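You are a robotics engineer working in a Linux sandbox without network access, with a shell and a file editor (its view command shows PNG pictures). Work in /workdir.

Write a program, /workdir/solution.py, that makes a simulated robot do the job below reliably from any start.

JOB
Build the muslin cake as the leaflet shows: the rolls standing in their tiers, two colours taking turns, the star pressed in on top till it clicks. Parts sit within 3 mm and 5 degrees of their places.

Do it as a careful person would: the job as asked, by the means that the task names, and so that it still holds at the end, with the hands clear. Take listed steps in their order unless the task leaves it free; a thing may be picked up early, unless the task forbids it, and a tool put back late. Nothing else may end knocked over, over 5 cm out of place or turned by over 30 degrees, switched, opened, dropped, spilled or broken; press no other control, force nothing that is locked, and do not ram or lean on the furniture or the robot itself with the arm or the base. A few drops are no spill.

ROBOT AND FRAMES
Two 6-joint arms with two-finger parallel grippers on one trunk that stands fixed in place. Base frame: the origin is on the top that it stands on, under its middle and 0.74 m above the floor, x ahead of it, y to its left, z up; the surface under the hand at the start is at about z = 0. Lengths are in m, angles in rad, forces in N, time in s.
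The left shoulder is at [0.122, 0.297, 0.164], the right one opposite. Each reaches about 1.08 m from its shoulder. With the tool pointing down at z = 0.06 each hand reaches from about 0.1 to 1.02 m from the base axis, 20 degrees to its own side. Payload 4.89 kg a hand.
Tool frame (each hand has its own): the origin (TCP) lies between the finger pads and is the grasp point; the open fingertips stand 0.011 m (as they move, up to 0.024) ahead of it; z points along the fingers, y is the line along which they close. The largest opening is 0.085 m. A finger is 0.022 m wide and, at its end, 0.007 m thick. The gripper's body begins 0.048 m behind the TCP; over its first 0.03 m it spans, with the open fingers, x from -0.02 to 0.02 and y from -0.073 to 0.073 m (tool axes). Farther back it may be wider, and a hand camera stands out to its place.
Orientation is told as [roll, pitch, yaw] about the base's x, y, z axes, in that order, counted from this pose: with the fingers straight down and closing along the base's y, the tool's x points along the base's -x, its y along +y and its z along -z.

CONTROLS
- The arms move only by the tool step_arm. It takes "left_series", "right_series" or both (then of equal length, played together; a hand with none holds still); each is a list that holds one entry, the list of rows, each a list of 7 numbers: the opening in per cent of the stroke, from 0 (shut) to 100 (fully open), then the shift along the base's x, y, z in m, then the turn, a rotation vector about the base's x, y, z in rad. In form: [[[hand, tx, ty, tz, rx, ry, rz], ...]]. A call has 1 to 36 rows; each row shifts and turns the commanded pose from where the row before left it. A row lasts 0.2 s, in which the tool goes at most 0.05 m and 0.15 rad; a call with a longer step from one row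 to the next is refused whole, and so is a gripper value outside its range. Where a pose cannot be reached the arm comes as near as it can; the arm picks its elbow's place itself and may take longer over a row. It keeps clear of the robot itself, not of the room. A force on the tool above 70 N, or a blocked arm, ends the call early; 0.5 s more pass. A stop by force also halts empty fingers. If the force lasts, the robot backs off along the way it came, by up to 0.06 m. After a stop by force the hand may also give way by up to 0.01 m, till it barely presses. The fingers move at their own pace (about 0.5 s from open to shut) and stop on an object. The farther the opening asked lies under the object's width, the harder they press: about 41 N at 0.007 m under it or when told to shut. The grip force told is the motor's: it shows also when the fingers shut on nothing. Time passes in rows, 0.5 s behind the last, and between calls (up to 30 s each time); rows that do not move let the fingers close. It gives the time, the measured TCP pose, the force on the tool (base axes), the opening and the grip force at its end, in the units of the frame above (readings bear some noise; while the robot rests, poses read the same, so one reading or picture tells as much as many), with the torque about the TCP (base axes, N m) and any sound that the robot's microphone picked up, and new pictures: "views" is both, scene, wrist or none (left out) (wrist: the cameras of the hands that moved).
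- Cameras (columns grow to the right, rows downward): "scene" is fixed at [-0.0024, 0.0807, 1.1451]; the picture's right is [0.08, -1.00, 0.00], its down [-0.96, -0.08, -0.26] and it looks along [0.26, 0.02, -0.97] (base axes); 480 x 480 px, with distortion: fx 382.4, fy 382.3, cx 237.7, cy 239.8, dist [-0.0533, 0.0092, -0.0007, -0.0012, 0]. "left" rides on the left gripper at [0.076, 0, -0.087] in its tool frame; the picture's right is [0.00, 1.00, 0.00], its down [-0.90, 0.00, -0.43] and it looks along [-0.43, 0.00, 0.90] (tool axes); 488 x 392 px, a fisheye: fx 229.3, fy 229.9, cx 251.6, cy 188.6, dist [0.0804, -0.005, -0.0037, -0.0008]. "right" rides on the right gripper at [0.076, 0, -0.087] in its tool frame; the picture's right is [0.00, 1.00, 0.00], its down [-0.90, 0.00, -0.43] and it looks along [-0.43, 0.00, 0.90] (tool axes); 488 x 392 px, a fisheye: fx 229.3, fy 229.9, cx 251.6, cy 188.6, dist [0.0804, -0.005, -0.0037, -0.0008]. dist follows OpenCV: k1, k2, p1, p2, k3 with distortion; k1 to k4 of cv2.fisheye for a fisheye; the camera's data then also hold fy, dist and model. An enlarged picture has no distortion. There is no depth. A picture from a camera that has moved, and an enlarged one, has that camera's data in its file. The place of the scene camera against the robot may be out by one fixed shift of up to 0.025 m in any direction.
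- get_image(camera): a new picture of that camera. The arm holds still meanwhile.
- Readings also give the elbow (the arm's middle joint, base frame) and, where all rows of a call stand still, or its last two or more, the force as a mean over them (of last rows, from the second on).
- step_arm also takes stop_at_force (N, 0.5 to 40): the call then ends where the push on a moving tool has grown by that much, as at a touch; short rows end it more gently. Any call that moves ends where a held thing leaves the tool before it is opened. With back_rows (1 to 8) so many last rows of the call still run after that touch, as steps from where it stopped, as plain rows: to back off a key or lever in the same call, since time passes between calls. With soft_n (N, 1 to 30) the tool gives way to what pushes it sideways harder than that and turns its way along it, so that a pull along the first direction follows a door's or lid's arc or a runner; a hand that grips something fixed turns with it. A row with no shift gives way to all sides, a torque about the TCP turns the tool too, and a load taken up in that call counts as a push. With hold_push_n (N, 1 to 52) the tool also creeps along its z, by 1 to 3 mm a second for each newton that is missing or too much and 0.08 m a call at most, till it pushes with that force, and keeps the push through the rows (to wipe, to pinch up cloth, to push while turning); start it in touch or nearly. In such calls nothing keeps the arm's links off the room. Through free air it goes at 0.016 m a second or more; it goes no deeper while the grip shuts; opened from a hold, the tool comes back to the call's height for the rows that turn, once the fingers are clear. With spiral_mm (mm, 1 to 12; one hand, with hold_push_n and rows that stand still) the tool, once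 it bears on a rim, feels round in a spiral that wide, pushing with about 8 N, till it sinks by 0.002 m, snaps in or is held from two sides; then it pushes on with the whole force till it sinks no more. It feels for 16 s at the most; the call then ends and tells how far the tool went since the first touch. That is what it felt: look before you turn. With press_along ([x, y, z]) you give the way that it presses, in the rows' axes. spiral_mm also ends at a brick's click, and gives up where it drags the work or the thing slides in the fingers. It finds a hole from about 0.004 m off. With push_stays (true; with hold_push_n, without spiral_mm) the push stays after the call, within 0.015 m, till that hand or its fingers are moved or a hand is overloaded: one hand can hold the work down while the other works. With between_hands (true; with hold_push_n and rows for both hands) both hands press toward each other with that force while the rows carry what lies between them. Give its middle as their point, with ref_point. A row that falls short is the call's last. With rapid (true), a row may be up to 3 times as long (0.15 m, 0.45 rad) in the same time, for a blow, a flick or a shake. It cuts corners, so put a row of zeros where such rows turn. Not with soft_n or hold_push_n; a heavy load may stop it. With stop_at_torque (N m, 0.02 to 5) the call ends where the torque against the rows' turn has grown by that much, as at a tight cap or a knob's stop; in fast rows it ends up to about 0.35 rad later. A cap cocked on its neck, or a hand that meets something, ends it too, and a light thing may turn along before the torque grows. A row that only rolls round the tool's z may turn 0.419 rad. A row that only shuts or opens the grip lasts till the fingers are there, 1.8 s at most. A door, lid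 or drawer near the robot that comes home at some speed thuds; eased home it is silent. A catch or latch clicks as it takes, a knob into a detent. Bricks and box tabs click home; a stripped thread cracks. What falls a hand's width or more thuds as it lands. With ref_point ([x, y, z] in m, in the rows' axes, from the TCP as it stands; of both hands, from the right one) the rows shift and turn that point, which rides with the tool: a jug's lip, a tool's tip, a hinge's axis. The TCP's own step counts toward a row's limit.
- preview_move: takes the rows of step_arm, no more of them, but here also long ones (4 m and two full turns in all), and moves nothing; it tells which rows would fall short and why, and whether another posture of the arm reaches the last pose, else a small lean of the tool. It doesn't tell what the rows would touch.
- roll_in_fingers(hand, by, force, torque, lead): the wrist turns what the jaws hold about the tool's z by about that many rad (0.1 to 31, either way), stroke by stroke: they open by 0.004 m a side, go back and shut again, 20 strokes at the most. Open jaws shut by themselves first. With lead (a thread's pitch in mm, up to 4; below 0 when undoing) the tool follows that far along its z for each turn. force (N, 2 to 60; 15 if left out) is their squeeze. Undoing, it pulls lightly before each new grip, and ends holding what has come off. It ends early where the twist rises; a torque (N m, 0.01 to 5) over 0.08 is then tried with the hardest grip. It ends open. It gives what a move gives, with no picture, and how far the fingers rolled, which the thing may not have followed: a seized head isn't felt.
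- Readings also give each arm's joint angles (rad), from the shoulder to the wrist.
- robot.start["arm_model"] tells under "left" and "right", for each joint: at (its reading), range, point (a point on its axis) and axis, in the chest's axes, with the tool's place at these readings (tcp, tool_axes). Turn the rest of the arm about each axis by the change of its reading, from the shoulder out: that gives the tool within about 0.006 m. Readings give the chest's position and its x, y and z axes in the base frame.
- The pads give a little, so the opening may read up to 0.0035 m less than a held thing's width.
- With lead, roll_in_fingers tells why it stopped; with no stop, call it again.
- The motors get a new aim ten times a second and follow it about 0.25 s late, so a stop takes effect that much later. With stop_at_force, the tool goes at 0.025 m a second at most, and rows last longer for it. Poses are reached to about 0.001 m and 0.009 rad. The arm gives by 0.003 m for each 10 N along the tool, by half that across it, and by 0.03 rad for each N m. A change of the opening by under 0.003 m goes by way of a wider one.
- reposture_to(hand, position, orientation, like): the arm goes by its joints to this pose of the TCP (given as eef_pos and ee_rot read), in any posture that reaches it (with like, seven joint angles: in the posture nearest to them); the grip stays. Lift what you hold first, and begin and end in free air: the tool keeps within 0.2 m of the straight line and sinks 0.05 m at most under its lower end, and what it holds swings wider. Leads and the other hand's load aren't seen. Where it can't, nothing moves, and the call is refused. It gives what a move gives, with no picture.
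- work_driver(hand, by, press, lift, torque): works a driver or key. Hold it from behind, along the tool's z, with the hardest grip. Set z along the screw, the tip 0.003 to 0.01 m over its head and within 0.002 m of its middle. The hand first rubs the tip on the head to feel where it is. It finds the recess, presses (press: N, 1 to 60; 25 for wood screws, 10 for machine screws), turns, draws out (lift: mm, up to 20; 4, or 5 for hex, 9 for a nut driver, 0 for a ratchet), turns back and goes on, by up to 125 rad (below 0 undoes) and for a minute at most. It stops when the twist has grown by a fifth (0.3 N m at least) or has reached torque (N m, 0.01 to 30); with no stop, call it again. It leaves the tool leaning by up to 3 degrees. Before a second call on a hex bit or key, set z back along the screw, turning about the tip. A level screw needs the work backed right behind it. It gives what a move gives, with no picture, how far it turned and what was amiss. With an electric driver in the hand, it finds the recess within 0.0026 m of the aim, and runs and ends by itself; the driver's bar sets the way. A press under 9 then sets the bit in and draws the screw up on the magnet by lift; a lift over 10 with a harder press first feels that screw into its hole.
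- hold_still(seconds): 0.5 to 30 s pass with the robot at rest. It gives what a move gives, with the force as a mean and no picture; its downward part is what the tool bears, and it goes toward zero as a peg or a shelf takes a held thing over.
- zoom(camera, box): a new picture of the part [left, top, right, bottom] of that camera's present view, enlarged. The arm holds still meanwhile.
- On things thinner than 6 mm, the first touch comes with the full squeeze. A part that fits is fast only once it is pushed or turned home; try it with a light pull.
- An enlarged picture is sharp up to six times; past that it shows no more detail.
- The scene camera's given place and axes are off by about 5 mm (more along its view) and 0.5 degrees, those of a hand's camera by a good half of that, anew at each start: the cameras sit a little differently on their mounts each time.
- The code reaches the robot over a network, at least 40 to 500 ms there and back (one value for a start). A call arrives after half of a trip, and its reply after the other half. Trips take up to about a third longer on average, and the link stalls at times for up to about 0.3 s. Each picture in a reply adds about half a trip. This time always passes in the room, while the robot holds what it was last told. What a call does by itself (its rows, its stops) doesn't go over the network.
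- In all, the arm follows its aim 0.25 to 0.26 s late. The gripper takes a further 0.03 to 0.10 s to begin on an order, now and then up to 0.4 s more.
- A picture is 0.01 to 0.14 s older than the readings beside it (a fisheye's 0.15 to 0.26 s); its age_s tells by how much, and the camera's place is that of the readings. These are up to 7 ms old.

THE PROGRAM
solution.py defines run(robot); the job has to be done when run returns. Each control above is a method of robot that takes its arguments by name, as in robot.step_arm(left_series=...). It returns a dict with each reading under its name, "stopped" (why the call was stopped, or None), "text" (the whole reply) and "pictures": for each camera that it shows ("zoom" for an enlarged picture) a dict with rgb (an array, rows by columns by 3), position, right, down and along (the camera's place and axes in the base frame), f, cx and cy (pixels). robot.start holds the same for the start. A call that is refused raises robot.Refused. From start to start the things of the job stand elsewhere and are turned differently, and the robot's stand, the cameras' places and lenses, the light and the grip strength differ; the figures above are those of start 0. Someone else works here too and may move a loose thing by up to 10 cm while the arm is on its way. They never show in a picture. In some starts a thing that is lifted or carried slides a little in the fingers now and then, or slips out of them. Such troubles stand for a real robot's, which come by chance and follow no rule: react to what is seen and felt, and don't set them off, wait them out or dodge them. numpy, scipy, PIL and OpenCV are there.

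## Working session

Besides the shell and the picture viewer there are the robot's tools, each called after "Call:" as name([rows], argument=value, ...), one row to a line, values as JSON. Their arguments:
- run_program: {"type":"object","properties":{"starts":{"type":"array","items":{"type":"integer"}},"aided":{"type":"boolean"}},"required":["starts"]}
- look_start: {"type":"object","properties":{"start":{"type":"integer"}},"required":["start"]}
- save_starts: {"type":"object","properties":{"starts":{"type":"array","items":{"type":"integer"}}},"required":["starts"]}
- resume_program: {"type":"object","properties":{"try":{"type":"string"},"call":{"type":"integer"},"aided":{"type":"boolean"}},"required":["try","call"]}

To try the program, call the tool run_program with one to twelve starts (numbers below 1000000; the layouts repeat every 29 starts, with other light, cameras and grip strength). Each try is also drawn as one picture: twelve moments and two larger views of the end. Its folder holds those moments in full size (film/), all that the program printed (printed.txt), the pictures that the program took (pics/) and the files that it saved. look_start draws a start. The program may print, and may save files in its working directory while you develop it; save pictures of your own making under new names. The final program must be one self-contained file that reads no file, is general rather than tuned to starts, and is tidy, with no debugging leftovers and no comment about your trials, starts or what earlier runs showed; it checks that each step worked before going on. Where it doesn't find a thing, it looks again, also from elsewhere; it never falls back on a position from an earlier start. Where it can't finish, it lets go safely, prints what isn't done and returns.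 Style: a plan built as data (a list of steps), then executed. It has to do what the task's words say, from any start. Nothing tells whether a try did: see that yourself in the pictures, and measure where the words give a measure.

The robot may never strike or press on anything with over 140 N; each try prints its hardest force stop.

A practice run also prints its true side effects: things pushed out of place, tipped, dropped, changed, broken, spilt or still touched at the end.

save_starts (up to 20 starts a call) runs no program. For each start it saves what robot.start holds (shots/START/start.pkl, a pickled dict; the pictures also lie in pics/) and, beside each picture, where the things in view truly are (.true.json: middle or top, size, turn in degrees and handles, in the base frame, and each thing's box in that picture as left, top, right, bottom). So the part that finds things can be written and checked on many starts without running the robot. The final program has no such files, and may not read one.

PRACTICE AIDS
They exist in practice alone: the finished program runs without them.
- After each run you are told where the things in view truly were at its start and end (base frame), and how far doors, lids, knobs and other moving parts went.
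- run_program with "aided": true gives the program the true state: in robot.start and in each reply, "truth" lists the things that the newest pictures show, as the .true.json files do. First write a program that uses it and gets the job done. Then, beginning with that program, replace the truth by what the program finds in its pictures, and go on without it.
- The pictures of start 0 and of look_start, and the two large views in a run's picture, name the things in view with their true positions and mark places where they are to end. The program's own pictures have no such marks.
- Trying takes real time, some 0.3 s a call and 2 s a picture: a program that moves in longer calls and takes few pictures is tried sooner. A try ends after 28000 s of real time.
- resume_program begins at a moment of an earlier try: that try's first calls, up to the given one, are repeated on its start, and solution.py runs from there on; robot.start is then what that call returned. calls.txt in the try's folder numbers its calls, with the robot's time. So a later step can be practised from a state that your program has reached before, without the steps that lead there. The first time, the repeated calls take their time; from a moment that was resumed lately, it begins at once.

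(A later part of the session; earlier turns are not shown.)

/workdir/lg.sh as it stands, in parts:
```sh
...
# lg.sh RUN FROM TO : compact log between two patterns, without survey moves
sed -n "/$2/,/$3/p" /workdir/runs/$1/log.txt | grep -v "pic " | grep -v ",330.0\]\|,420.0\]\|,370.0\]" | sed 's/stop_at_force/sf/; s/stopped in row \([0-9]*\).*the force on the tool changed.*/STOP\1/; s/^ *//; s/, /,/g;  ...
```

Call:
run_program(starts=[5,10], aided=true)

```text
start 5: the program ran to its end; ended at 178 s after 110 calls; force stops 0; side effects: none; picture: runs/022_start5/film.png
truly, at the start (base frame, m): cake board middle [0.174, -0.105, 0.059], turned 92.0 degrees; rolled muslin middle [0.503, -0.035, 0.038], turned -39.0 degrees; rolled muslin middle [0.287, 0.133, 0.038], turned 103.0 degrees; rolled muslin middle [0.237, 0.217, 0.038], turned 175.0 degrees; rolled muslin middle [0.297, 0.397, 0.038], turned 2.0 degrees; rolled muslin middle [0.217, 0.36, 0.038], turned 119.0 degrees; rolled muslin middle [0.236, 0.285, 0.038], turned 168.0 degrees; wide cake tier middle [0.475, 0.209, 0.04], turned -90.0 degrees; rolled face cloth middle [0.149, 0.041, 0.029], turned 114.0 degrees; rolled face cloth middle [0.354, -0.26, 0.029], turned -125.0 degrees; rolled face cloth middle [0.242, -0.31, 0.029], turned -48.0 degrees; rolled face cloth middle [0.389, -0.053, 0.029], turned 144.0 degrees; rolled face cloth middle [0.405, -0.198, 0.029], turned -170.0 degrees; narrow cake tier middle [0.483, -0.237, 0.025], turned -92.0 degrees; rolled sock middle [0.306, -0.403, 0.022], turned 109.0 degrees; rolled sock middle [0.353, -0.403, 0.022], turned -98.0 degrees
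truly, at the end (base frame, m): cake board middle [0.174, -0.105, 0.059], turned 92.0 degrees; rolled muslin middle [0.503, -0.035, 0.038], turned -39.0 degrees; rolled muslin middle [0.287, 0.133, 0.038], turned 103.0 degrees; rolled muslin middle [0.237, 0.217, 0.038], turned 175.0 degrees; rolled muslin middle [0.297, 0.397, 0.038], turned 2.0 degrees; rolled muslin middle [0.217, 0.36, 0.038], turned 119.0 degrees; rolled muslin middle [0.236, 0.285, 0.038], turned 168.0 degrees; wide cake tier middle [0.174, -0.104, 0.141], turned -90.0 degrees; rolled face cloth middle [0.149, 0.041, 0.029], turned 114.0 degrees; rolled face cloth middle [0.354, -0.26, 0.029], turned -125.0 degrees; rolled face cloth middle [0.242, -0.31, 0.029], turned -48.0 degrees; rolled face cloth middle [0.389, -0.053, 0.029], turned 144.0 degrees; rolled face cloth middle [0.11, -0.276, 0.029], turned 108.0 degrees; rolled face cloth middle [0.405, -0.198, 0.029], turned -170.0 degrees; narrow cake tier middle [0.174, -0.104, 0.189], turned -92.0 degrees; rolled sock middle [0.306, -0.403, 0.022], turned 109.0 degrees
press the star in: the star is not where it was
press the star in: the star has not clicked yet

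start 10: the program ran to its end; ended at 952 s after 587 calls; force stops 0; side effects: none; picture: runs/022_start10/film.png
truly, at the start (base frame, m): cake board middle [0.229, 0.075, 0.059], turned -69.0 degrees; rolled muslin middle [0.173, 0.306, 0.038], turned 14.0 degrees; rolled muslin middle [0.469, 0.214, 0.038], turned 139.0 degrees; rolled muslin middle [0.445, 0.119, 0.038], turned 108.0 degrees; rolled muslin middle [0.341, 0.302, 0.038], turned 178.0 degrees; rolled muslin middle [0.637, 0.332, 0.038], turned 38.0 degrees; rolled muslin middle [0.167, 0.382, 0.038], turned 102.0 degrees; wide cake tier middle [0.466, 0.323, 0.04], turned -91.0 degrees; rolled face cloth middle [0.424, -0.132, 0.029], turned 9.0 degrees; rolled face cloth middle [0.293, -0.23, 0.029], turned 72.0 degrees; rolled face cloth middle [0.357, -0.348, 0.029], turned 117.0 degrees; rolled face cloth middle [0.26, -0.133, 0.029], turned -107.0 degrees; rolled face cloth middle [0.511, -0.165, 0.029], turned -163.0 degrees; narrow cake tier middle [0.474, -0.015, 0.025], turned 137.0 degrees; rolled sock middle [0.546, -0.334, 0.022], turned 175.0 degrees; rolled sock middle [0.362, -0.287, 0.022], turned 85.0 degrees
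truly, at the end (base frame, m): cake board middle [0.229, 0.075, 0.059], turned -69.0 degrees; rolled muslin middle [0.469, 0.214, 0.038], turned 139.0 degrees; rolled muslin middle [0.445, 0.119, 0.038], turned 108.0 degrees; rolled muslin middle [0.637, 0.332, 0.038], turned 38.0 degrees; rolled muslin middle [0.167, 0.382, 0.038], turned 102.0 degrees; wide cake tier middle [0.229, 0.076, 0.141], turned -94.0 degrees; rolled face cloth middle [0.424, -0.132, 0.029], turned 9.0 degrees; rolled face cloth middle [0.293, -0.23, 0.029], turned 72.0 degrees; rolled face cloth middle [0.357, -0.348, 0.029], turned 117.0 degrees; rolled face cloth middle [0.26, -0.133, 0.029], turned -107.0 degrees; rolled face cloth middle [0.511, -0.165, 0.029], turned -163.0 degrees; rolled face cloth middle [0.23, -0.24, 0.029], turned -3.0 degrees; narrow cake tier middle [0.229, 0.076, 0.189], turned 137.0 degrees; rolled sock middle [0.261, -0.293, 0.022], turned -132.0 degrees; rolled sock middle [0.362, -0.287, 0.022], turned 85.0 degrees; rolled sock middle [0.337, -0.17, 0.022], turned -110.0 degrees
put the wide tier on the peg: the wide tier is not where it was
press the star in: the star is not where it was
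press the star in: the star did not go into the post
press the star in: the star has not clicked yet
press the star in: the star is not where it was
press the star in: the star is not where it was
press the star in: the fingers did not get down to the star
```

```bash
cd /workdir && sed -n '/not clicked/,$p' runs/022_start5/log.txt | cut -c1-180 | tail -14; echo;  sed -n '/true load/,/not clicked/p' runs/022_start10/log.txt | cut -c1-175 | grep "soft_n\|fit_\|SETB\|true\|choose" | sed 's/stop_at_force soft_n//; s/stopped in row/S/; s/(left hand): F//' | awk 'NR<12 || /fit_|SETB|choose/ || NR%4==0'
```

```text
!! SETBACK ('the star has not clicked yet', array([ 0.17372029, -0.10419446,  0.201     ]))
    mv 102 l 5 P([173.7, -139.3, 403.5],-1.57,0.10) err [-0.1, -0.9, -0.0] [7, -2, 2] F [-0.1, -0.2, 0.1] w 14.8    
    pic 103 left zoom
  fit_star <star [173.7, -104.2, 201.0] ax[0.0, 0.0] s0.00> -> <star [173.8, -103.5, 201.0] ax[0.0, 0.0] s0.93> 0.3s T[-0.2, -0.5, 65.6] cam[0.5, -0.2] tilt 0 yaw -92.0 narrow cake
    mv 105 l 5 P([173.8, -103.5, 334.0],-1.57,0.00) err [-0.1, -0.7, -0.2] [3, 3, 2] F [-0.9, -0.1, -0.2] w 0.0    
    mv 106 l 16 P([173.8, -103.5, 292.0],-1.57,0.00) err [-0.3, -0.9, 11.0] [-5, 0, 2] F [-0.9, 1.0, 23.5] w 0.0  stop_at_force soft_n  {'heard': 'snap'} 
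    mv 107 l 4 P([173.8, -103.5, 334.0],-1.57,0.00) err [-0.2, 0.7, -10.9] [12, 2, -3] F [0.8, 0.0, 0.3] w 0.0    
    mv 108 l 1 P([173.8, -103.5, 334.0],-1.57,0.00) err [-0.7, -0.5, 0.2] [0, -5, -3] F [0.5, -0.5, -0.1] w 0.0    
result True
    mv 110 l 35 P([181.7, 843.7, 420.0],1.60,0.00) err [0.9, 0.1, 0.1] [-2, 0, -5] F [0.0, 0.1, 0.1] w 0.0    
end cpu 9 wall 139 maxrss MB 167

true load <star [-6.6, 0.0, 72.8] ax[6.9, -0.0] s0.92>
  fit_tray <narrow tier [229.6, 76.1, 164.0] ax[0.0, 0.0] s0.00> -> <narrow tier [230.0, 76.4, 164.0] ax[0.0, 0.0] s0.96> 0.1s T[-0.0, 0.4, 0.0] cam[0.4, 0.0] tilt 0 yaw 137.0
  fit_shifted_star <star [229.2, 155.2, 249.5] ax[0.2, 0.1] s0.92> -> <star [229.2, 155.1, 238.0] ax[0.2, 0.1] s0.70> 0.2s T[-0.7, 79.3, 102.6] cam[79.3, 1.0] tilt 0 yaw 137.0
    mv 107 l 9 P([230.8, 77.2, 274.5],1.57,-0.00) err [-0.6, -1.3, 16.8] [-3, 2, -7] F [0.3, 0.1, 0.1] w 10.0 G17  S 3   
    mv 113 l 9 P([229.9, 77.0, 272.8],1.57,0.00) err [-0.3, -0.2, 18.7] [-3, 2, 2] F [-1.2, -0.1, 0.8] w 10.0 G18  S 3   
    mv 117 l 9 P([230.4, 76.3, 273.4],1.57,0.00) err [-0.3, -0.4, 17.9] [-3, 2, 2] F [0.2, -0.6, 0.8] w 10.0 G18  S 3   
    mv 120 l 9 P([229.0, 76.4, 272.4],1.57,0.00) err [-0.1, 0.0, 19.0] [-3, 2, 2] F [1.1, -0.2, 1.1] w 10.0 G18  S 4   
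    mv 124 l 9 P([229.8, 75.9, 273.5],1.57,0.00) err [0.4, -0.0, 17.9] [-3, 2, 2] F [-0.2, 0.2, 1.3] w 10.0 G18  S 4   
    mv 127 l 9 P([230.5, 77.3, 272.9],1.57,0.00) err [0.0, 0.0, 18.5] [-3, 2, 2] F [0.2, -0.4, 0.8] w 10.0 G18  S 3   
    mv 130 l 9 P([231.0, 76.4, 273.1],1.57,0.00) err [0.1, 0.1, 18.3] [-3, 2, 2] F [-0.1, 0.2, 0.5] w 10.0 G17  S 4   
    mv 134 l 9 P([231.0, 78.5, 272.4],1.57,0.00) err [-0.7, -0.3, 19.1] [-3, 2, 2] F [-0.4, 0.3, 1.6] w 10.0 G18  S 3   
    mv 137 l 9 P([230.0, 74.7, 273.3],1.57,0.00) err [0.5, 0.5, 18.1] [-3, 2, 2] F [0.0, 0.0, 0.5] w 10.0 G18  S 4   
    mv 152 l 9 P([231.5, 75.5, 272.8],1.57,0.00) err [0.2, 0.1, 18.7] [-3, 2, 2] F [0.3, -0.3, 1.1] w 10.0 G18  S 4   
    mv 165 l 9 P([229.6, 74.9, 272.9],1.57,0.00) err [-0.4, -0.0, 18.2] [-3, 2, 2] F [-0.3, 1.0, 0.7] w 10.0 G17  S 3   
    mv 178 l 9 P([232.0, 74.7, 272.9],1.57,0.00) err [-0.1, 0.5, 18.3] [-3, 2, 2] F [0.9, 0.6, 1.3] w 10.0 G18  S 4   
    mv 197 l 10 P([229.9, 74.5, 271.8],1.57,0.00) err [0.1, -0.7, 19.1] [-3, 2, 2] F [0.2, -0.4, -0.2] w 10.0 G18  S 4   
    mv 216 l 9 P([229.7, 74.1, 272.6],1.57,0.00) err [-0.4, 0.3, 18.4] [-3, 2, 2] F [0.6, -0.8, 0.7] w 10.0 G18  S 4   
!! SETBACK ('the star did not go into the post',)
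  choose -> (<star [400.0, 20.0, 0.0] ax[-0.0, -0.0] s0.70>, M(12.0,left,park[181.4, -843.7, 420.0],P([400.0, 20.0, 65.2],1.57,0.00),(1.57, 0.0))) 0.2s 
  fit_star <star [400.0, 20.0, 0.0] ax[-0.0, -0.0] s0.70> -> <star [400.8, -18.1, 0.0] ax[-0.0, -0.0] s0.79> 0.2s T[-23.2, 113.9, 24.6] cam[114.0, 22.6] tilt 0 yaw 9.0 rolled 
  fit_tray <narrow tier [230.0, 76.4, 164.0] ax[0.0, 0.0] s0.00> -> <narrow tier [230.2, 76.7, 164.0] ax[0.0, 0.0] s0.96> 0.1s T[0.2, 0.7, 0.0] cam[0.7, -0.2] tilt 0 yaw 137.0
  fit_shifted_star <star [229.7, 157.0, 250.0] ax[-0.2, -0.2] s0.70> -> <star [229.8, 157.2, 230.0] ax[-0.2, -0.2] s0.71> 0.2s T[-0.4, 81.0, 94.6] cam[81.0, 0.8] tilt 0 yaw 13
    mv 249 l 9 P([230.9, 76.1, 280.6],1.57,-0.01) err [-0.3, -0.2, 0.4] [5, -3, 1] F [-0.7, -0.7, 0.1] w 9.9 G17    
!! SETBACK ('the star has not clicked yet', array([0.23016277, 0.0766831 , 0.201     ]))
```

```bash
cd /workdir && wc -l src/*.py && ls
```

```text
  217 src/10_body.py
   99 src/15_parts.py
  115 src/20_view.py
  130 src/30_scan.py
  235 src/40_fit.py
  167 src/50_arm.py
  164 src/60_room.py
  223 src/70_lookout.py
  592 src/80_builder.py
   38 src/90_plan.py
 1980 total
bench.py
build.sh
dev.py
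e1.py
ed.py
explib.py
fake.py
known.py
lay.py
lg.sh
lib.py
log.txt
meas.py
mkdev.sh
mkx.sh
mont.py
pics
runs
shots
sim.py
solution.py
spi.py
src
src_015
src_016
src_018
start0
sv.py
t_a.py
t_bias.py
t_cov.py
t_crop.py
t_dbg.py
t_depth.py
t_dims.py
t_foot.py
t_held.py
t_ly.py
t_lys.py
t_m.py
t_phase.py
t_prof.py
t_ring.py
t_ring2.py
t_ring3.py
t_scan.py
t_slide.py
t_star2.py
t_state.py
t_sts.py
t_tier.py
t_w.py
t_white.py
vw.py
x1.py
x2.py
x3.py
x4.py
```

```bash
cd /workdir && cat src/10_body.py src/15_parts.py src/20_view.py
```

```text
"""Builds the muslin cake of the leaflet with two arms and their hand cameras."""
import itertools
from collections import Counter, namedtuple
from contextlib import suppress
from dataclasses import dataclass, replace
from functools import cache, cached_property

import cv2
import numpy as np
from scipy.ndimage import map_coordinates
from scipy.optimize import least_squares, minimize
from scipy.spatial.transform import Rotation
from scipy.stats.qmc import Halton

# ----------------------------------------------------------------- geometry

UP = np.array([0.0, 0.0, 1.0])
FINGERS_DOWN = np.diag([-1.0, 1.0, -1.0])


class Setback(Exception):
    """Something did not go as meant; a new look at the place is due before the next try."""

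    def __init__(self, reason, place=None):
        super().__init__(reason)
        self.place = place


def wrap(angle):
    return (angle + np.pi) % (2 * np.pi) - np.pi


def heading(angle):
    return np.array([np.cos(angle), np.sin(angle), 0.0])


def bearing(vector):
    return np.arctan2(vector[1], vector[0])


def apart(a, b):
    """Distance in the plane of the table."""
    return np.hypot(a[0] - b[0], a[1] - b[1])


def turn(rotvec):
    return cv2.Rodrigues(np.asarray(rotvec, float))[0]


def turn_between(old, new):
    return Rotation.from_matrix(new @ old.T).as_rotvec()


def across(axis):
    """Two directions square to an axis and to each other."""
    first = np.cross([0.0, 1.0, 0.0] if abs(axis[2]) > 0.7 else UP, axis)
    first /= np.linalg.norm(first)
    return first, np.cross(axis, first)


def circle(centre, radius, axis=UP, count=90):
    angle = np.linspace(0, 2 * np.pi, count, endpoint=False)[:, None]
    u, v = across(axis)
    return centre + radius * (np.cos(angle) * u + np.sin(angle) * v)


class Pose(namedtuple("Pose", "p yaw lean", defaults=(0.0,))):
    """Tool pose: fingers down, leaned about the closing line, then turned about the vertical."""

    @property
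    def axes(self):
        c, s, cl, sl = np.cos(self.yaw), np.sin(self.yaw), np.cos(self.lean), np.sin(self.lean)
        return np.array([[-c * cl, -s, -c * sl], [-s * cl, c, -s * sl], [sl, 0.0, -cl]])

    def shifted(self, by):
        return self._replace(p=self.p + by)

    def backed(self, by):
        return self.shifted(-by * self.axes[:, 2])

    def at_height(self, z):
        return self._replace(p=np.array([self.p[0], self.p[1], z]))


def pose_with(local, world, yaw, lean=0.0):
    """The pose that brings a point of the tool frame to a point of the room."""
    return Pose(np.asarray(world) - Pose(0, yaw, lean).axes @ local, yaw, lean)


# ---------------------------------------------------------------- the robot

STROKE = 0.0853
CAMERA = np.array([0.076, 0.0, -0.087])
CAMERA_DIP = 0.445
UPPER_ARM, FOREARM, SIDESTEP, WRIST, HAND = 0.425, 0.392, 0.134, 0.1, 0.242
UNDER_SHOULDER = 0.077
WIDE_BERTH, NARROW_BERTH, LINK_BERTH = 0.022, 0.0015, 0.023


def fingertip(opening):
    """How far the fingertips stand ahead of the TCP."""
    return np.sqrt(0.0572 ** 2 - (opening / 2 - 0.005) ** 2) - 0.033


def balls(a, b, radius, count):
    """A rod as a row of balls (x, y, z, radius)."""
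    a, b = np.asarray(a, float), np.asarray(b, float)
    return np.c_[a + np.linspace(0, 1, count)[:, None] * (b - a), np.full(count, radius)]


@cache
def hand_balls(opening):
    """Gripper and camera in the tool frame."""
    half, tip = opening / 2, fingertip(opening)
    rods = [balls([0, 0, -0.088], [0, 0, -0.14], 0.04, 3),
            balls([0.04, 0, -0.11], [0.082, 0, -0.1], 0.024, 3)]
    for s in (-1, 1):
        for x in (-0.0075, 0.0, 0.0075):
            rods.append(balls([x, s * (half + 0.0035), tip - 0.0035],
                              [x, s * (half + 0.0035), tip - 0.034], 0.004, 4))
        for x in (-0.004, 0.004):
            rods.append(balls([x, s * (half + 0.0075), tip - 0.013],
                              [x, s * (half + 0.0075), tip - 0.034], 0.007, 3))
        rods.append(balls([0, s * (half + 0.014), tip - 0.05],
                          [0, s * (0.045 + half / 3), -0.068], 0.016, 3))
    return np.vstack(rods)


def carried(local, pose):
    return np.c_[pose.p + local[:, :3] @ pose.axes.T, local[:, 3]]


def ball_gap(a, b):
    distance = np.linalg.norm(a[:, None, :3] - b[None, :, :3], axis=2)
    return (distance - a[:, None, 3] - b[None, :, 3]).min()


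def pillar_gap(a, pillars):
    """Least gap between balls and upright cylinders (x, y, radius, top)."""
    out = np.hypot(a[:, None, 0] - pillars[:, 0], a[:, None, 1] - pillars[:, 1]) - pillars[:, 2]
    over = a[:, None, 2] - pillars[:, 3]
    return (np.hypot(np.maximum(out, 0), np.maximum(over, 0)) - a[:, None, 3]).min()


MAST = np.vstack([balls([0, 0, 0.01], [0, 0, 0.1], 0.052, 4),
                  balls([0.045, 0, 0.11], [-0.11, 0, 0.11], 0.036, 6),
                  balls([-0.01, 0, 0.14], [-0.28, 0, 1.0], 0.03, 24)])


class Kinematics:
    """One arm in its working posture: elbow up, hand beyond the wrist."""

    def __init__(self, start, name):
        self.side = 1.0 if name == "right" else -1.0
        self.base = np.add(start["chest position"], start["arm_model"][name]["point"][0])
        self.limits = np.array(start["arm_model"][name]["range"])
        self.column = balls(self.base * [1, 1, 0.1], self.base, 0.066, 4)

    def facing(self, p):
        """Bearing of the arm's plane when the wrist is over p."""
        offset = np.arcsin(SIDESTEP / max(apart(p, self.base), SIDESTEP))
        return bearing(p - self.base) - self.side * offset

    def facing_in(self, pose):
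        return wrap(self.facing(pose.p - HAND * pose.axes[:, 2]))

    def shoulder(self, facing):
        """The shoulder's housing, which stands out sideways low over the table."""
        aside = self.side * heading(facing + np.pi / 2)
        return balls(self.base + 0.07 * aside, self.base + 0.15 * aside, 0.064, 3)

    def swivel(self, start, pillars):
        """How far the arm can turn either way from a bearing before its shoulder comes near these pillars."""
        pillars, ends = np.reshape(pillars, (-1, 4)), [-np.pi, np.pi]
        pillars = pillars[np.hypot(*(pillars[:, :2] - self.base[:2]).T) - pillars[:, 2] < 0.214 + LINK_BERTH]
        for end, step in enumerate((-0.03, 0.03)) if len(pillars) else ():
            facing, least = start, min(LINK_BERTH, pillar_gap(self.shoulder(start), pillars) - 0.0005)
            while abs(facing) < np.pi and pillar_gap(self.shoulder(facing + step), pillars) > least:
                facing += step
            ends[end] = facing + step / 3
        return ends

    def ahead(self, facing, reach, z):
        """The point that lies so far out along the arm's plane."""
        aside = self.side * SIDESTEP * heading(facing + np.pi / 2)
        return self.base * [1, 1, 0] + reach * heading(facing) + aside + z * UP

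    def links(self, pose):
        """Balls round the arm (near links, far links), or None where it cannot take the pose."""
        across, _, along = pose.axes.T
        last = pose.p - HAND * along
        if apart(last, self.base) < SIDESTEP + 0.03:
            return None
        facing = wrap(self.facing(last))
        out, aside = heading(facing), self.side * heading(facing + np.pi / 2)
        pitch = np.arctan2(-along @ out, -along[2])
        forward = np.cos(pitch) * out - np.sin(pitch) * UP
        wrist = last - WRIST * forward - 0.127 * aside
        r, h = (wrist - self.base) @ out, wrist[2] - self.base[2]
        bend = (r * r + h * h - UPPER_ARM ** 2 - FOREARM ** 2) / (2 * UPPER_ARM * FOREARM)
        if not -0.955 < bend < 0.96 or abs(along @ aside) > 0.9:
            return None
        bend = np.arccos(bend)
        lift = np.arctan2(r, h) - np.arctan2(FOREARM * np.sin(bend), UPPER_ARM + FOREARM * np.cos(bend))
        roll = np.arctan2(self.side * across @ np.cross(along, forward), -across @ forward)
        joints = np.array([self.side * facing, lift, bend, lift + bend - pitch, -roll])
        low, high = self.limits[[0, 1, 3, 4, 6]].T
        if (joints < low + 0.08).any() or (joints > high - 0.08).any():
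            return None
        elbow = self.base + UPPER_ARM * (np.sin(lift) * out + np.cos(lift) * UP)
        near = np.vstack([self.shoulder(facing), balls(self.base + 0.138 * aside, elbow + 0.138 * aside, 0.056, 9)[1:]])
        far = np.vstack([balls(wrist - 0.02 * aside, wrist + 0.127 * aside, 0.044, 4),
                         balls(last - 0.12 * forward, last, 0.044, 4),
                         balls(last - 0.02 * along, last + 0.1 * along, 0.044, 4),
                         balls(elbow + 0.15 * aside, elbow, 0.062, 4),
                         balls(elbow, wrist, 0.046, 9)[1:-1]])
        return near, far


# ---------------------------------------------------------------- the parts

Roll = namedtuple("Roll", "name radius height grip_depth")
Tray = namedtuple("Tray", "name radius height floor rim_in rim_out rim_top post post_top grip_depth")
Star = namedtuple("Star", "name radius height middle notch thickness span peg rest droop grip_depth point_depth")

MUSLIN = Roll("muslin", 0.022, 0.075, 0.024)
CLOTH = Roll("face cloth", 0.0165, 0.058, 0.022)
SOCK = Roll("sock", 0.0135, 0.044, 0.017)
BOARD = Tray("board", 0.096, 0.118, 0.024, 0.0685, 0.0715, 0.056, 0.0225, 0.1005, 0.024)
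WIDE = Tray("wide tier", 0.0555, 0.0805, 0.0042, 0.052, 0.055, 0.03, 0.017, 0.0635, 0.024)
NARROW = Tray("narrow tier", 0.0425, 0.05, 0.004, 0.0388, 0.0418, 0.0247, 0.01, 0.05, 0.024)
STAR = Star("star", 0.0253, 0.079, 0.0536, 0.0135, 0.01, 0.048, 0.013, 0.0066, 0.065, 0.038, 0.0284)

KIT = [(BOARD, "wood", 1), (WIDE, "wood", 1), (NARROW, "wood", 1), (STAR, "gold", 1),
       (MUSLIN, "blue", 3), (MUSLIN, "white", 3), (CLOTH, "yellow", 3), (CLOTH, "green", 3),
       (SOCK, "pink", 5)]


@dataclass(eq=False)
class Thing:
    """A part in the room: the middle of its foot, the way its axis points and, of the star, the way its plate runs."""
    shape: tuple
    colour: str
    foot: np.ndarray
    axis: np.ndarray
    score: float = 0.0
    side: tuple = (1.0, 0.0, 0.0)
    sure: bool = False

    def __str__(self):
        return f"{self.colour} {self.shape.name}" if isinstance(self.shape, Roll) else self.shape.name

    def along(self, height):
        return self.foot + height * self.axis

    @property
    def middle(self):
        return self.along(STAR.middle if self.shape is STAR else self.shape.height / 2)

    @property
    def top(self):
        return self.along(self.shape.height)

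    @property
    def upright(self):
        return self.axis[2] > 0.8

    @property
    def kind(self):
        return self.shape, self.colour

    def moved(self, by):
        return replace(self, foot=self.foot + by)

    def laid(self, angle):
        """The part lying on the table with its top towards this bearing. The star's collar props its foot up."""
        rest, droop = (STAR.rest, STAR.droop) if self.shape is STAR else (self.shape.radius, 0.0)
        laid = replace(self, axis=heading(angle) * np.cos(droop) - UP * np.sin(droop), side=heading(angle + np.pi / 2))
        return laid.moved(self.middle * [1, 1, 0] + rest * UP - laid.middle)

    def stood(self):
        """The part standing on the table where it is."""
        return replace(self, foot=self.middle * [1, 1, 0], axis=UP)

    def overlaps(self, other):
        return apart(self.middle, other.middle) < 0.8 * (self.shape.radius + other.shape.radius)

    def drums(self):
        """The cylinders (radius, top) that it is made of, from its foot up."""
        shape = self.shape
        if isinstance(shape, Tray):
            return [(shape.radius, shape.floor), (shape.rim_out, shape.rim_top),
                    (shape.post, shape.post_top), (0.005, shape.height)]
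        return [(shape.radius, shape.height)]

    def balls(self):
        """Its surface, roughly."""
        centres = np.vstack([circle(self.along(height), radius - 0.009, self.axis, 10)
                             for radius, top in self.drums()[:3] for height in (0.009, top - 0.009)])
        return np.c_[centres, np.full(len(centres), 0.01)]

    def seen_from(self, p, axes):
        """The same part in the frame that has this origin and these axes."""
        return replace(self, foot=(self.foot - p) @ axes, axis=self.axis @ axes, side=self.side @ axes)

    def held_in(self, p, axes):
        """The part, told in the frame that has this origin and these axes, as it stands in the room."""
        return replace(self, foot=p + axes @ self.foot, axis=axes @ self.axis, side=axes @ self.side)

    def pillars(self):
        """Upright cylinders (x, y, radius, top) that contain it."""
        shape = self.shape
        if self.upright:
            return [[*self.middle[:2], radius, self.foot[2] + top] for radius, top in self.drums()]
        points = [self.along(share * shape.height) for share in (0.2, 0.5, 0.8)]
        return [[x, y, shape.radius + 0.002, z + shape.radius] for x, y, z in points]


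# ----------------------------------------------------------------- pictures

# Hue angle, strength and spread of each colour in the plane of log colour ratios.
HUES = {"blue": (-2.21, 0.58, 0.35), "green": (2.64, 0.41, 0.4), "pink": (0.15, 0.45, 0.45),
        "yellow": (1.42, 1.0, 0.2), "gold": (1.34, 1.0, 0.2), "wood": (1.14, 0.5, 0.2)}


def blur(image, sigma):
    return cv2.GaussianBlur(image, (0, 0), sigma)


class View:
    """A picture with its camera. mount corrects the camera's place, tint its colour cast;
    the robot's balls and the parts given may hide what lies behind them."""

    def __init__(self, picture, mount=np.zeros(6), tint=np.ones(3), robot=(), parts=()):
        self.picture, self.tint, self.robot, self.parts = picture, tint, robot, parts
        self.rgb = picture["rgb"]
        given = np.column_stack([picture["right"], picture["down"], picture["along"]])
        self.centre = picture["position"] + given @ mount[:3]
        self.axes = given @ turn(mount[3:])
        self.focal = np.array([picture["f"], picture.get("fy", picture["f"])])
        self.middle = np.array([picture["cx"], picture["cy"]])
        self.fisheye = picture.get("model") == "fisheye"

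    def pixels(self, points):
        q = (np.asarray(points) - self.centre) @ self.axes
        if not self.fisheye:
            return self.middle + self.focal * q[..., :2] / np.maximum(q[..., 2:], 1e-3)
        r = np.hypot(q[..., 0], q[..., 1])[..., None] + 1e-9
        angle = np.minimum(np.arctan2(r, q[..., 2:]), 1.5)
        angle = angle * np.polyval([*self.picture["dist"][::-1], 1], angle * angle)
        return self.middle + self.focal * q[..., :2] * angle / r

    def sample(self, image, points):
        """The image's values where these points show; beyond its edge the edge goes on."""
        uv = self.pixels(points)
        return map_coordinates(image, [uv[..., 1], uv[..., 0]], order=1, mode="nearest")

    def metres_per_pixel(self, point):
        return np.linalg.norm(point - self.centre) / self.focal[0]

    @cached_property
    def depth(self):
        """How far each pixel sees before something hides the rest."""
        height, width = self.rgb.shape[:2]
        depth = np.full((height, width), 9.0, np.float32)
        if self.fisheye:
            v, u = np.mgrid[:height, :width]
            depth[np.hypot(u - self.middle[0], v - self.middle[1]) > 1.06 * self.focal[0]] = 0
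        lumps = []
        for *centre, radius in self.robot:
            ray = centre - self.centre
            distance = np.linalg.norm(ray)
            if ray @ self.axes[:, 2] > 0.2 * distance and distance > 1.3 * radius:
                radius = radius / np.sqrt(1 - (radius / distance) ** 2) + 0.002
                lumps.append((distance, circle(centre, radius, ray / distance, 14)))
        for part in self.parts:
            for radius, top in part.drums():
                outline = np.vstack([circle(part.along(height), radius, part.axis, 24) for height in (0, top)])
                lumps.append((np.linalg.norm(part.along(top) - self.centre) + 0.015, outline))
        for distance, outline in sorted(lumps, key=lambda lump: -lump[0]):
            cv2.fillConvexPoly(depth, cv2.convexHull(self.pixels(outline).round().astype(np.int32)), distance)
        return depth

    def sees(self, points):
        uv = self.pixels(points)
        depth = map_coordinates(self.depth, [uv[..., 1], uv[..., 0]], order=0)
        return depth > np.linalg.norm(points - self.centre, axis=-1)

    @cached_property
    def light(self):
        return np.log(self.rgb.astype(np.float32).mean(2) + 8)

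    @cached_property
    def warmth(self):
        return (self.rgb / self.tint).astype(np.float32) @ np.float32([1.0, 0.3, -1.0]) / 128

    @cached_property
    def chroma(self):
        """Hue angle and strength of each pixel."""
        r, g, b = np.moveaxis(np.log((self.rgb + 8.0) / self.tint).astype(np.float32), 2, 0)
        return np.arctan2((r + g) / 2 - b, r - g), np.hypot((r + g) / 2 - b, r - g)

    def likeness(self, colour):
        """How much each pixel shows this colour, from 0 to 1."""
        angle, strength = self.chroma
        if colour in HUES:
            hue, full, spread = HUES[colour]
            return np.clip(2.5 * strength / full - 0.7, 0, 1) * np.exp(-(wrap(angle - hue) / spread) ** 4)
        if colour == "white":
            plain = np.clip(2.5 - cv2.dilate(blur(strength, 1), np.ones((2, 2))) / 0.1, 0, 1)
            pale = np.clip((cv2.erode(self.light, np.ones((3, 3))) - 4.2) / 0.3, 0, 1)
            texture = blur(abs(blur(self.light, 0.6) - blur(self.light, 1.5)), 1.5)
            grain = np.percentile(texture, 25)
            wound = pale * np.clip((texture - 1.5 * grain) / (2 * grain + 0.008), 0, 1)
            ground = np.log(cv2.medianBlur(self.rgb.mean(2).astype(np.uint8), 61) + 8.0)
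            bright = np.clip((cv2.dilate(self.light, np.ones((2, 2))) - ground) / 0.12, 0, 1)
            return plain * np.minimum(0.85 * wound + 0.55 * bright, 1)
        if colour == "rim":
            ridge = cv2.morphologyEx(self.light, cv2.MORPH_TOPHAT, np.ones((5, 5)))
            return np.clip(2 - strength / 0.25, 0, 1) * np.clip(ridge / 0.12, 0, 1)
        if colour == "print":
            return np.clip(blur(self.light, 1.2) - blur(self.light, 4), -0.1, 0.1) * 10
        return np.maximum(np.clip(strength / 0.15 - 1, 0, 1), np.clip(4.6 - self.light, 0, 0.3) / 0.3)

    def colour_at(self, points):
        """Which of the rolls' colours these points show."""
        r, g, b = (np.log((np.median(self.sample(self.rgb[..., c], points)) + 8.0) / self.tint[c]) for c in range(3))
        shade = complex(r - g, (r + g) / 2 - b)
        shades = {name: HUES[name][1] * np.exp(1j * HUES[name][0]) for name in ("blue", "green", "pink", "yellow")}
        shades["white"] = 0
        return min(shades, key=lambda name: abs(shades[name] - shade))
```

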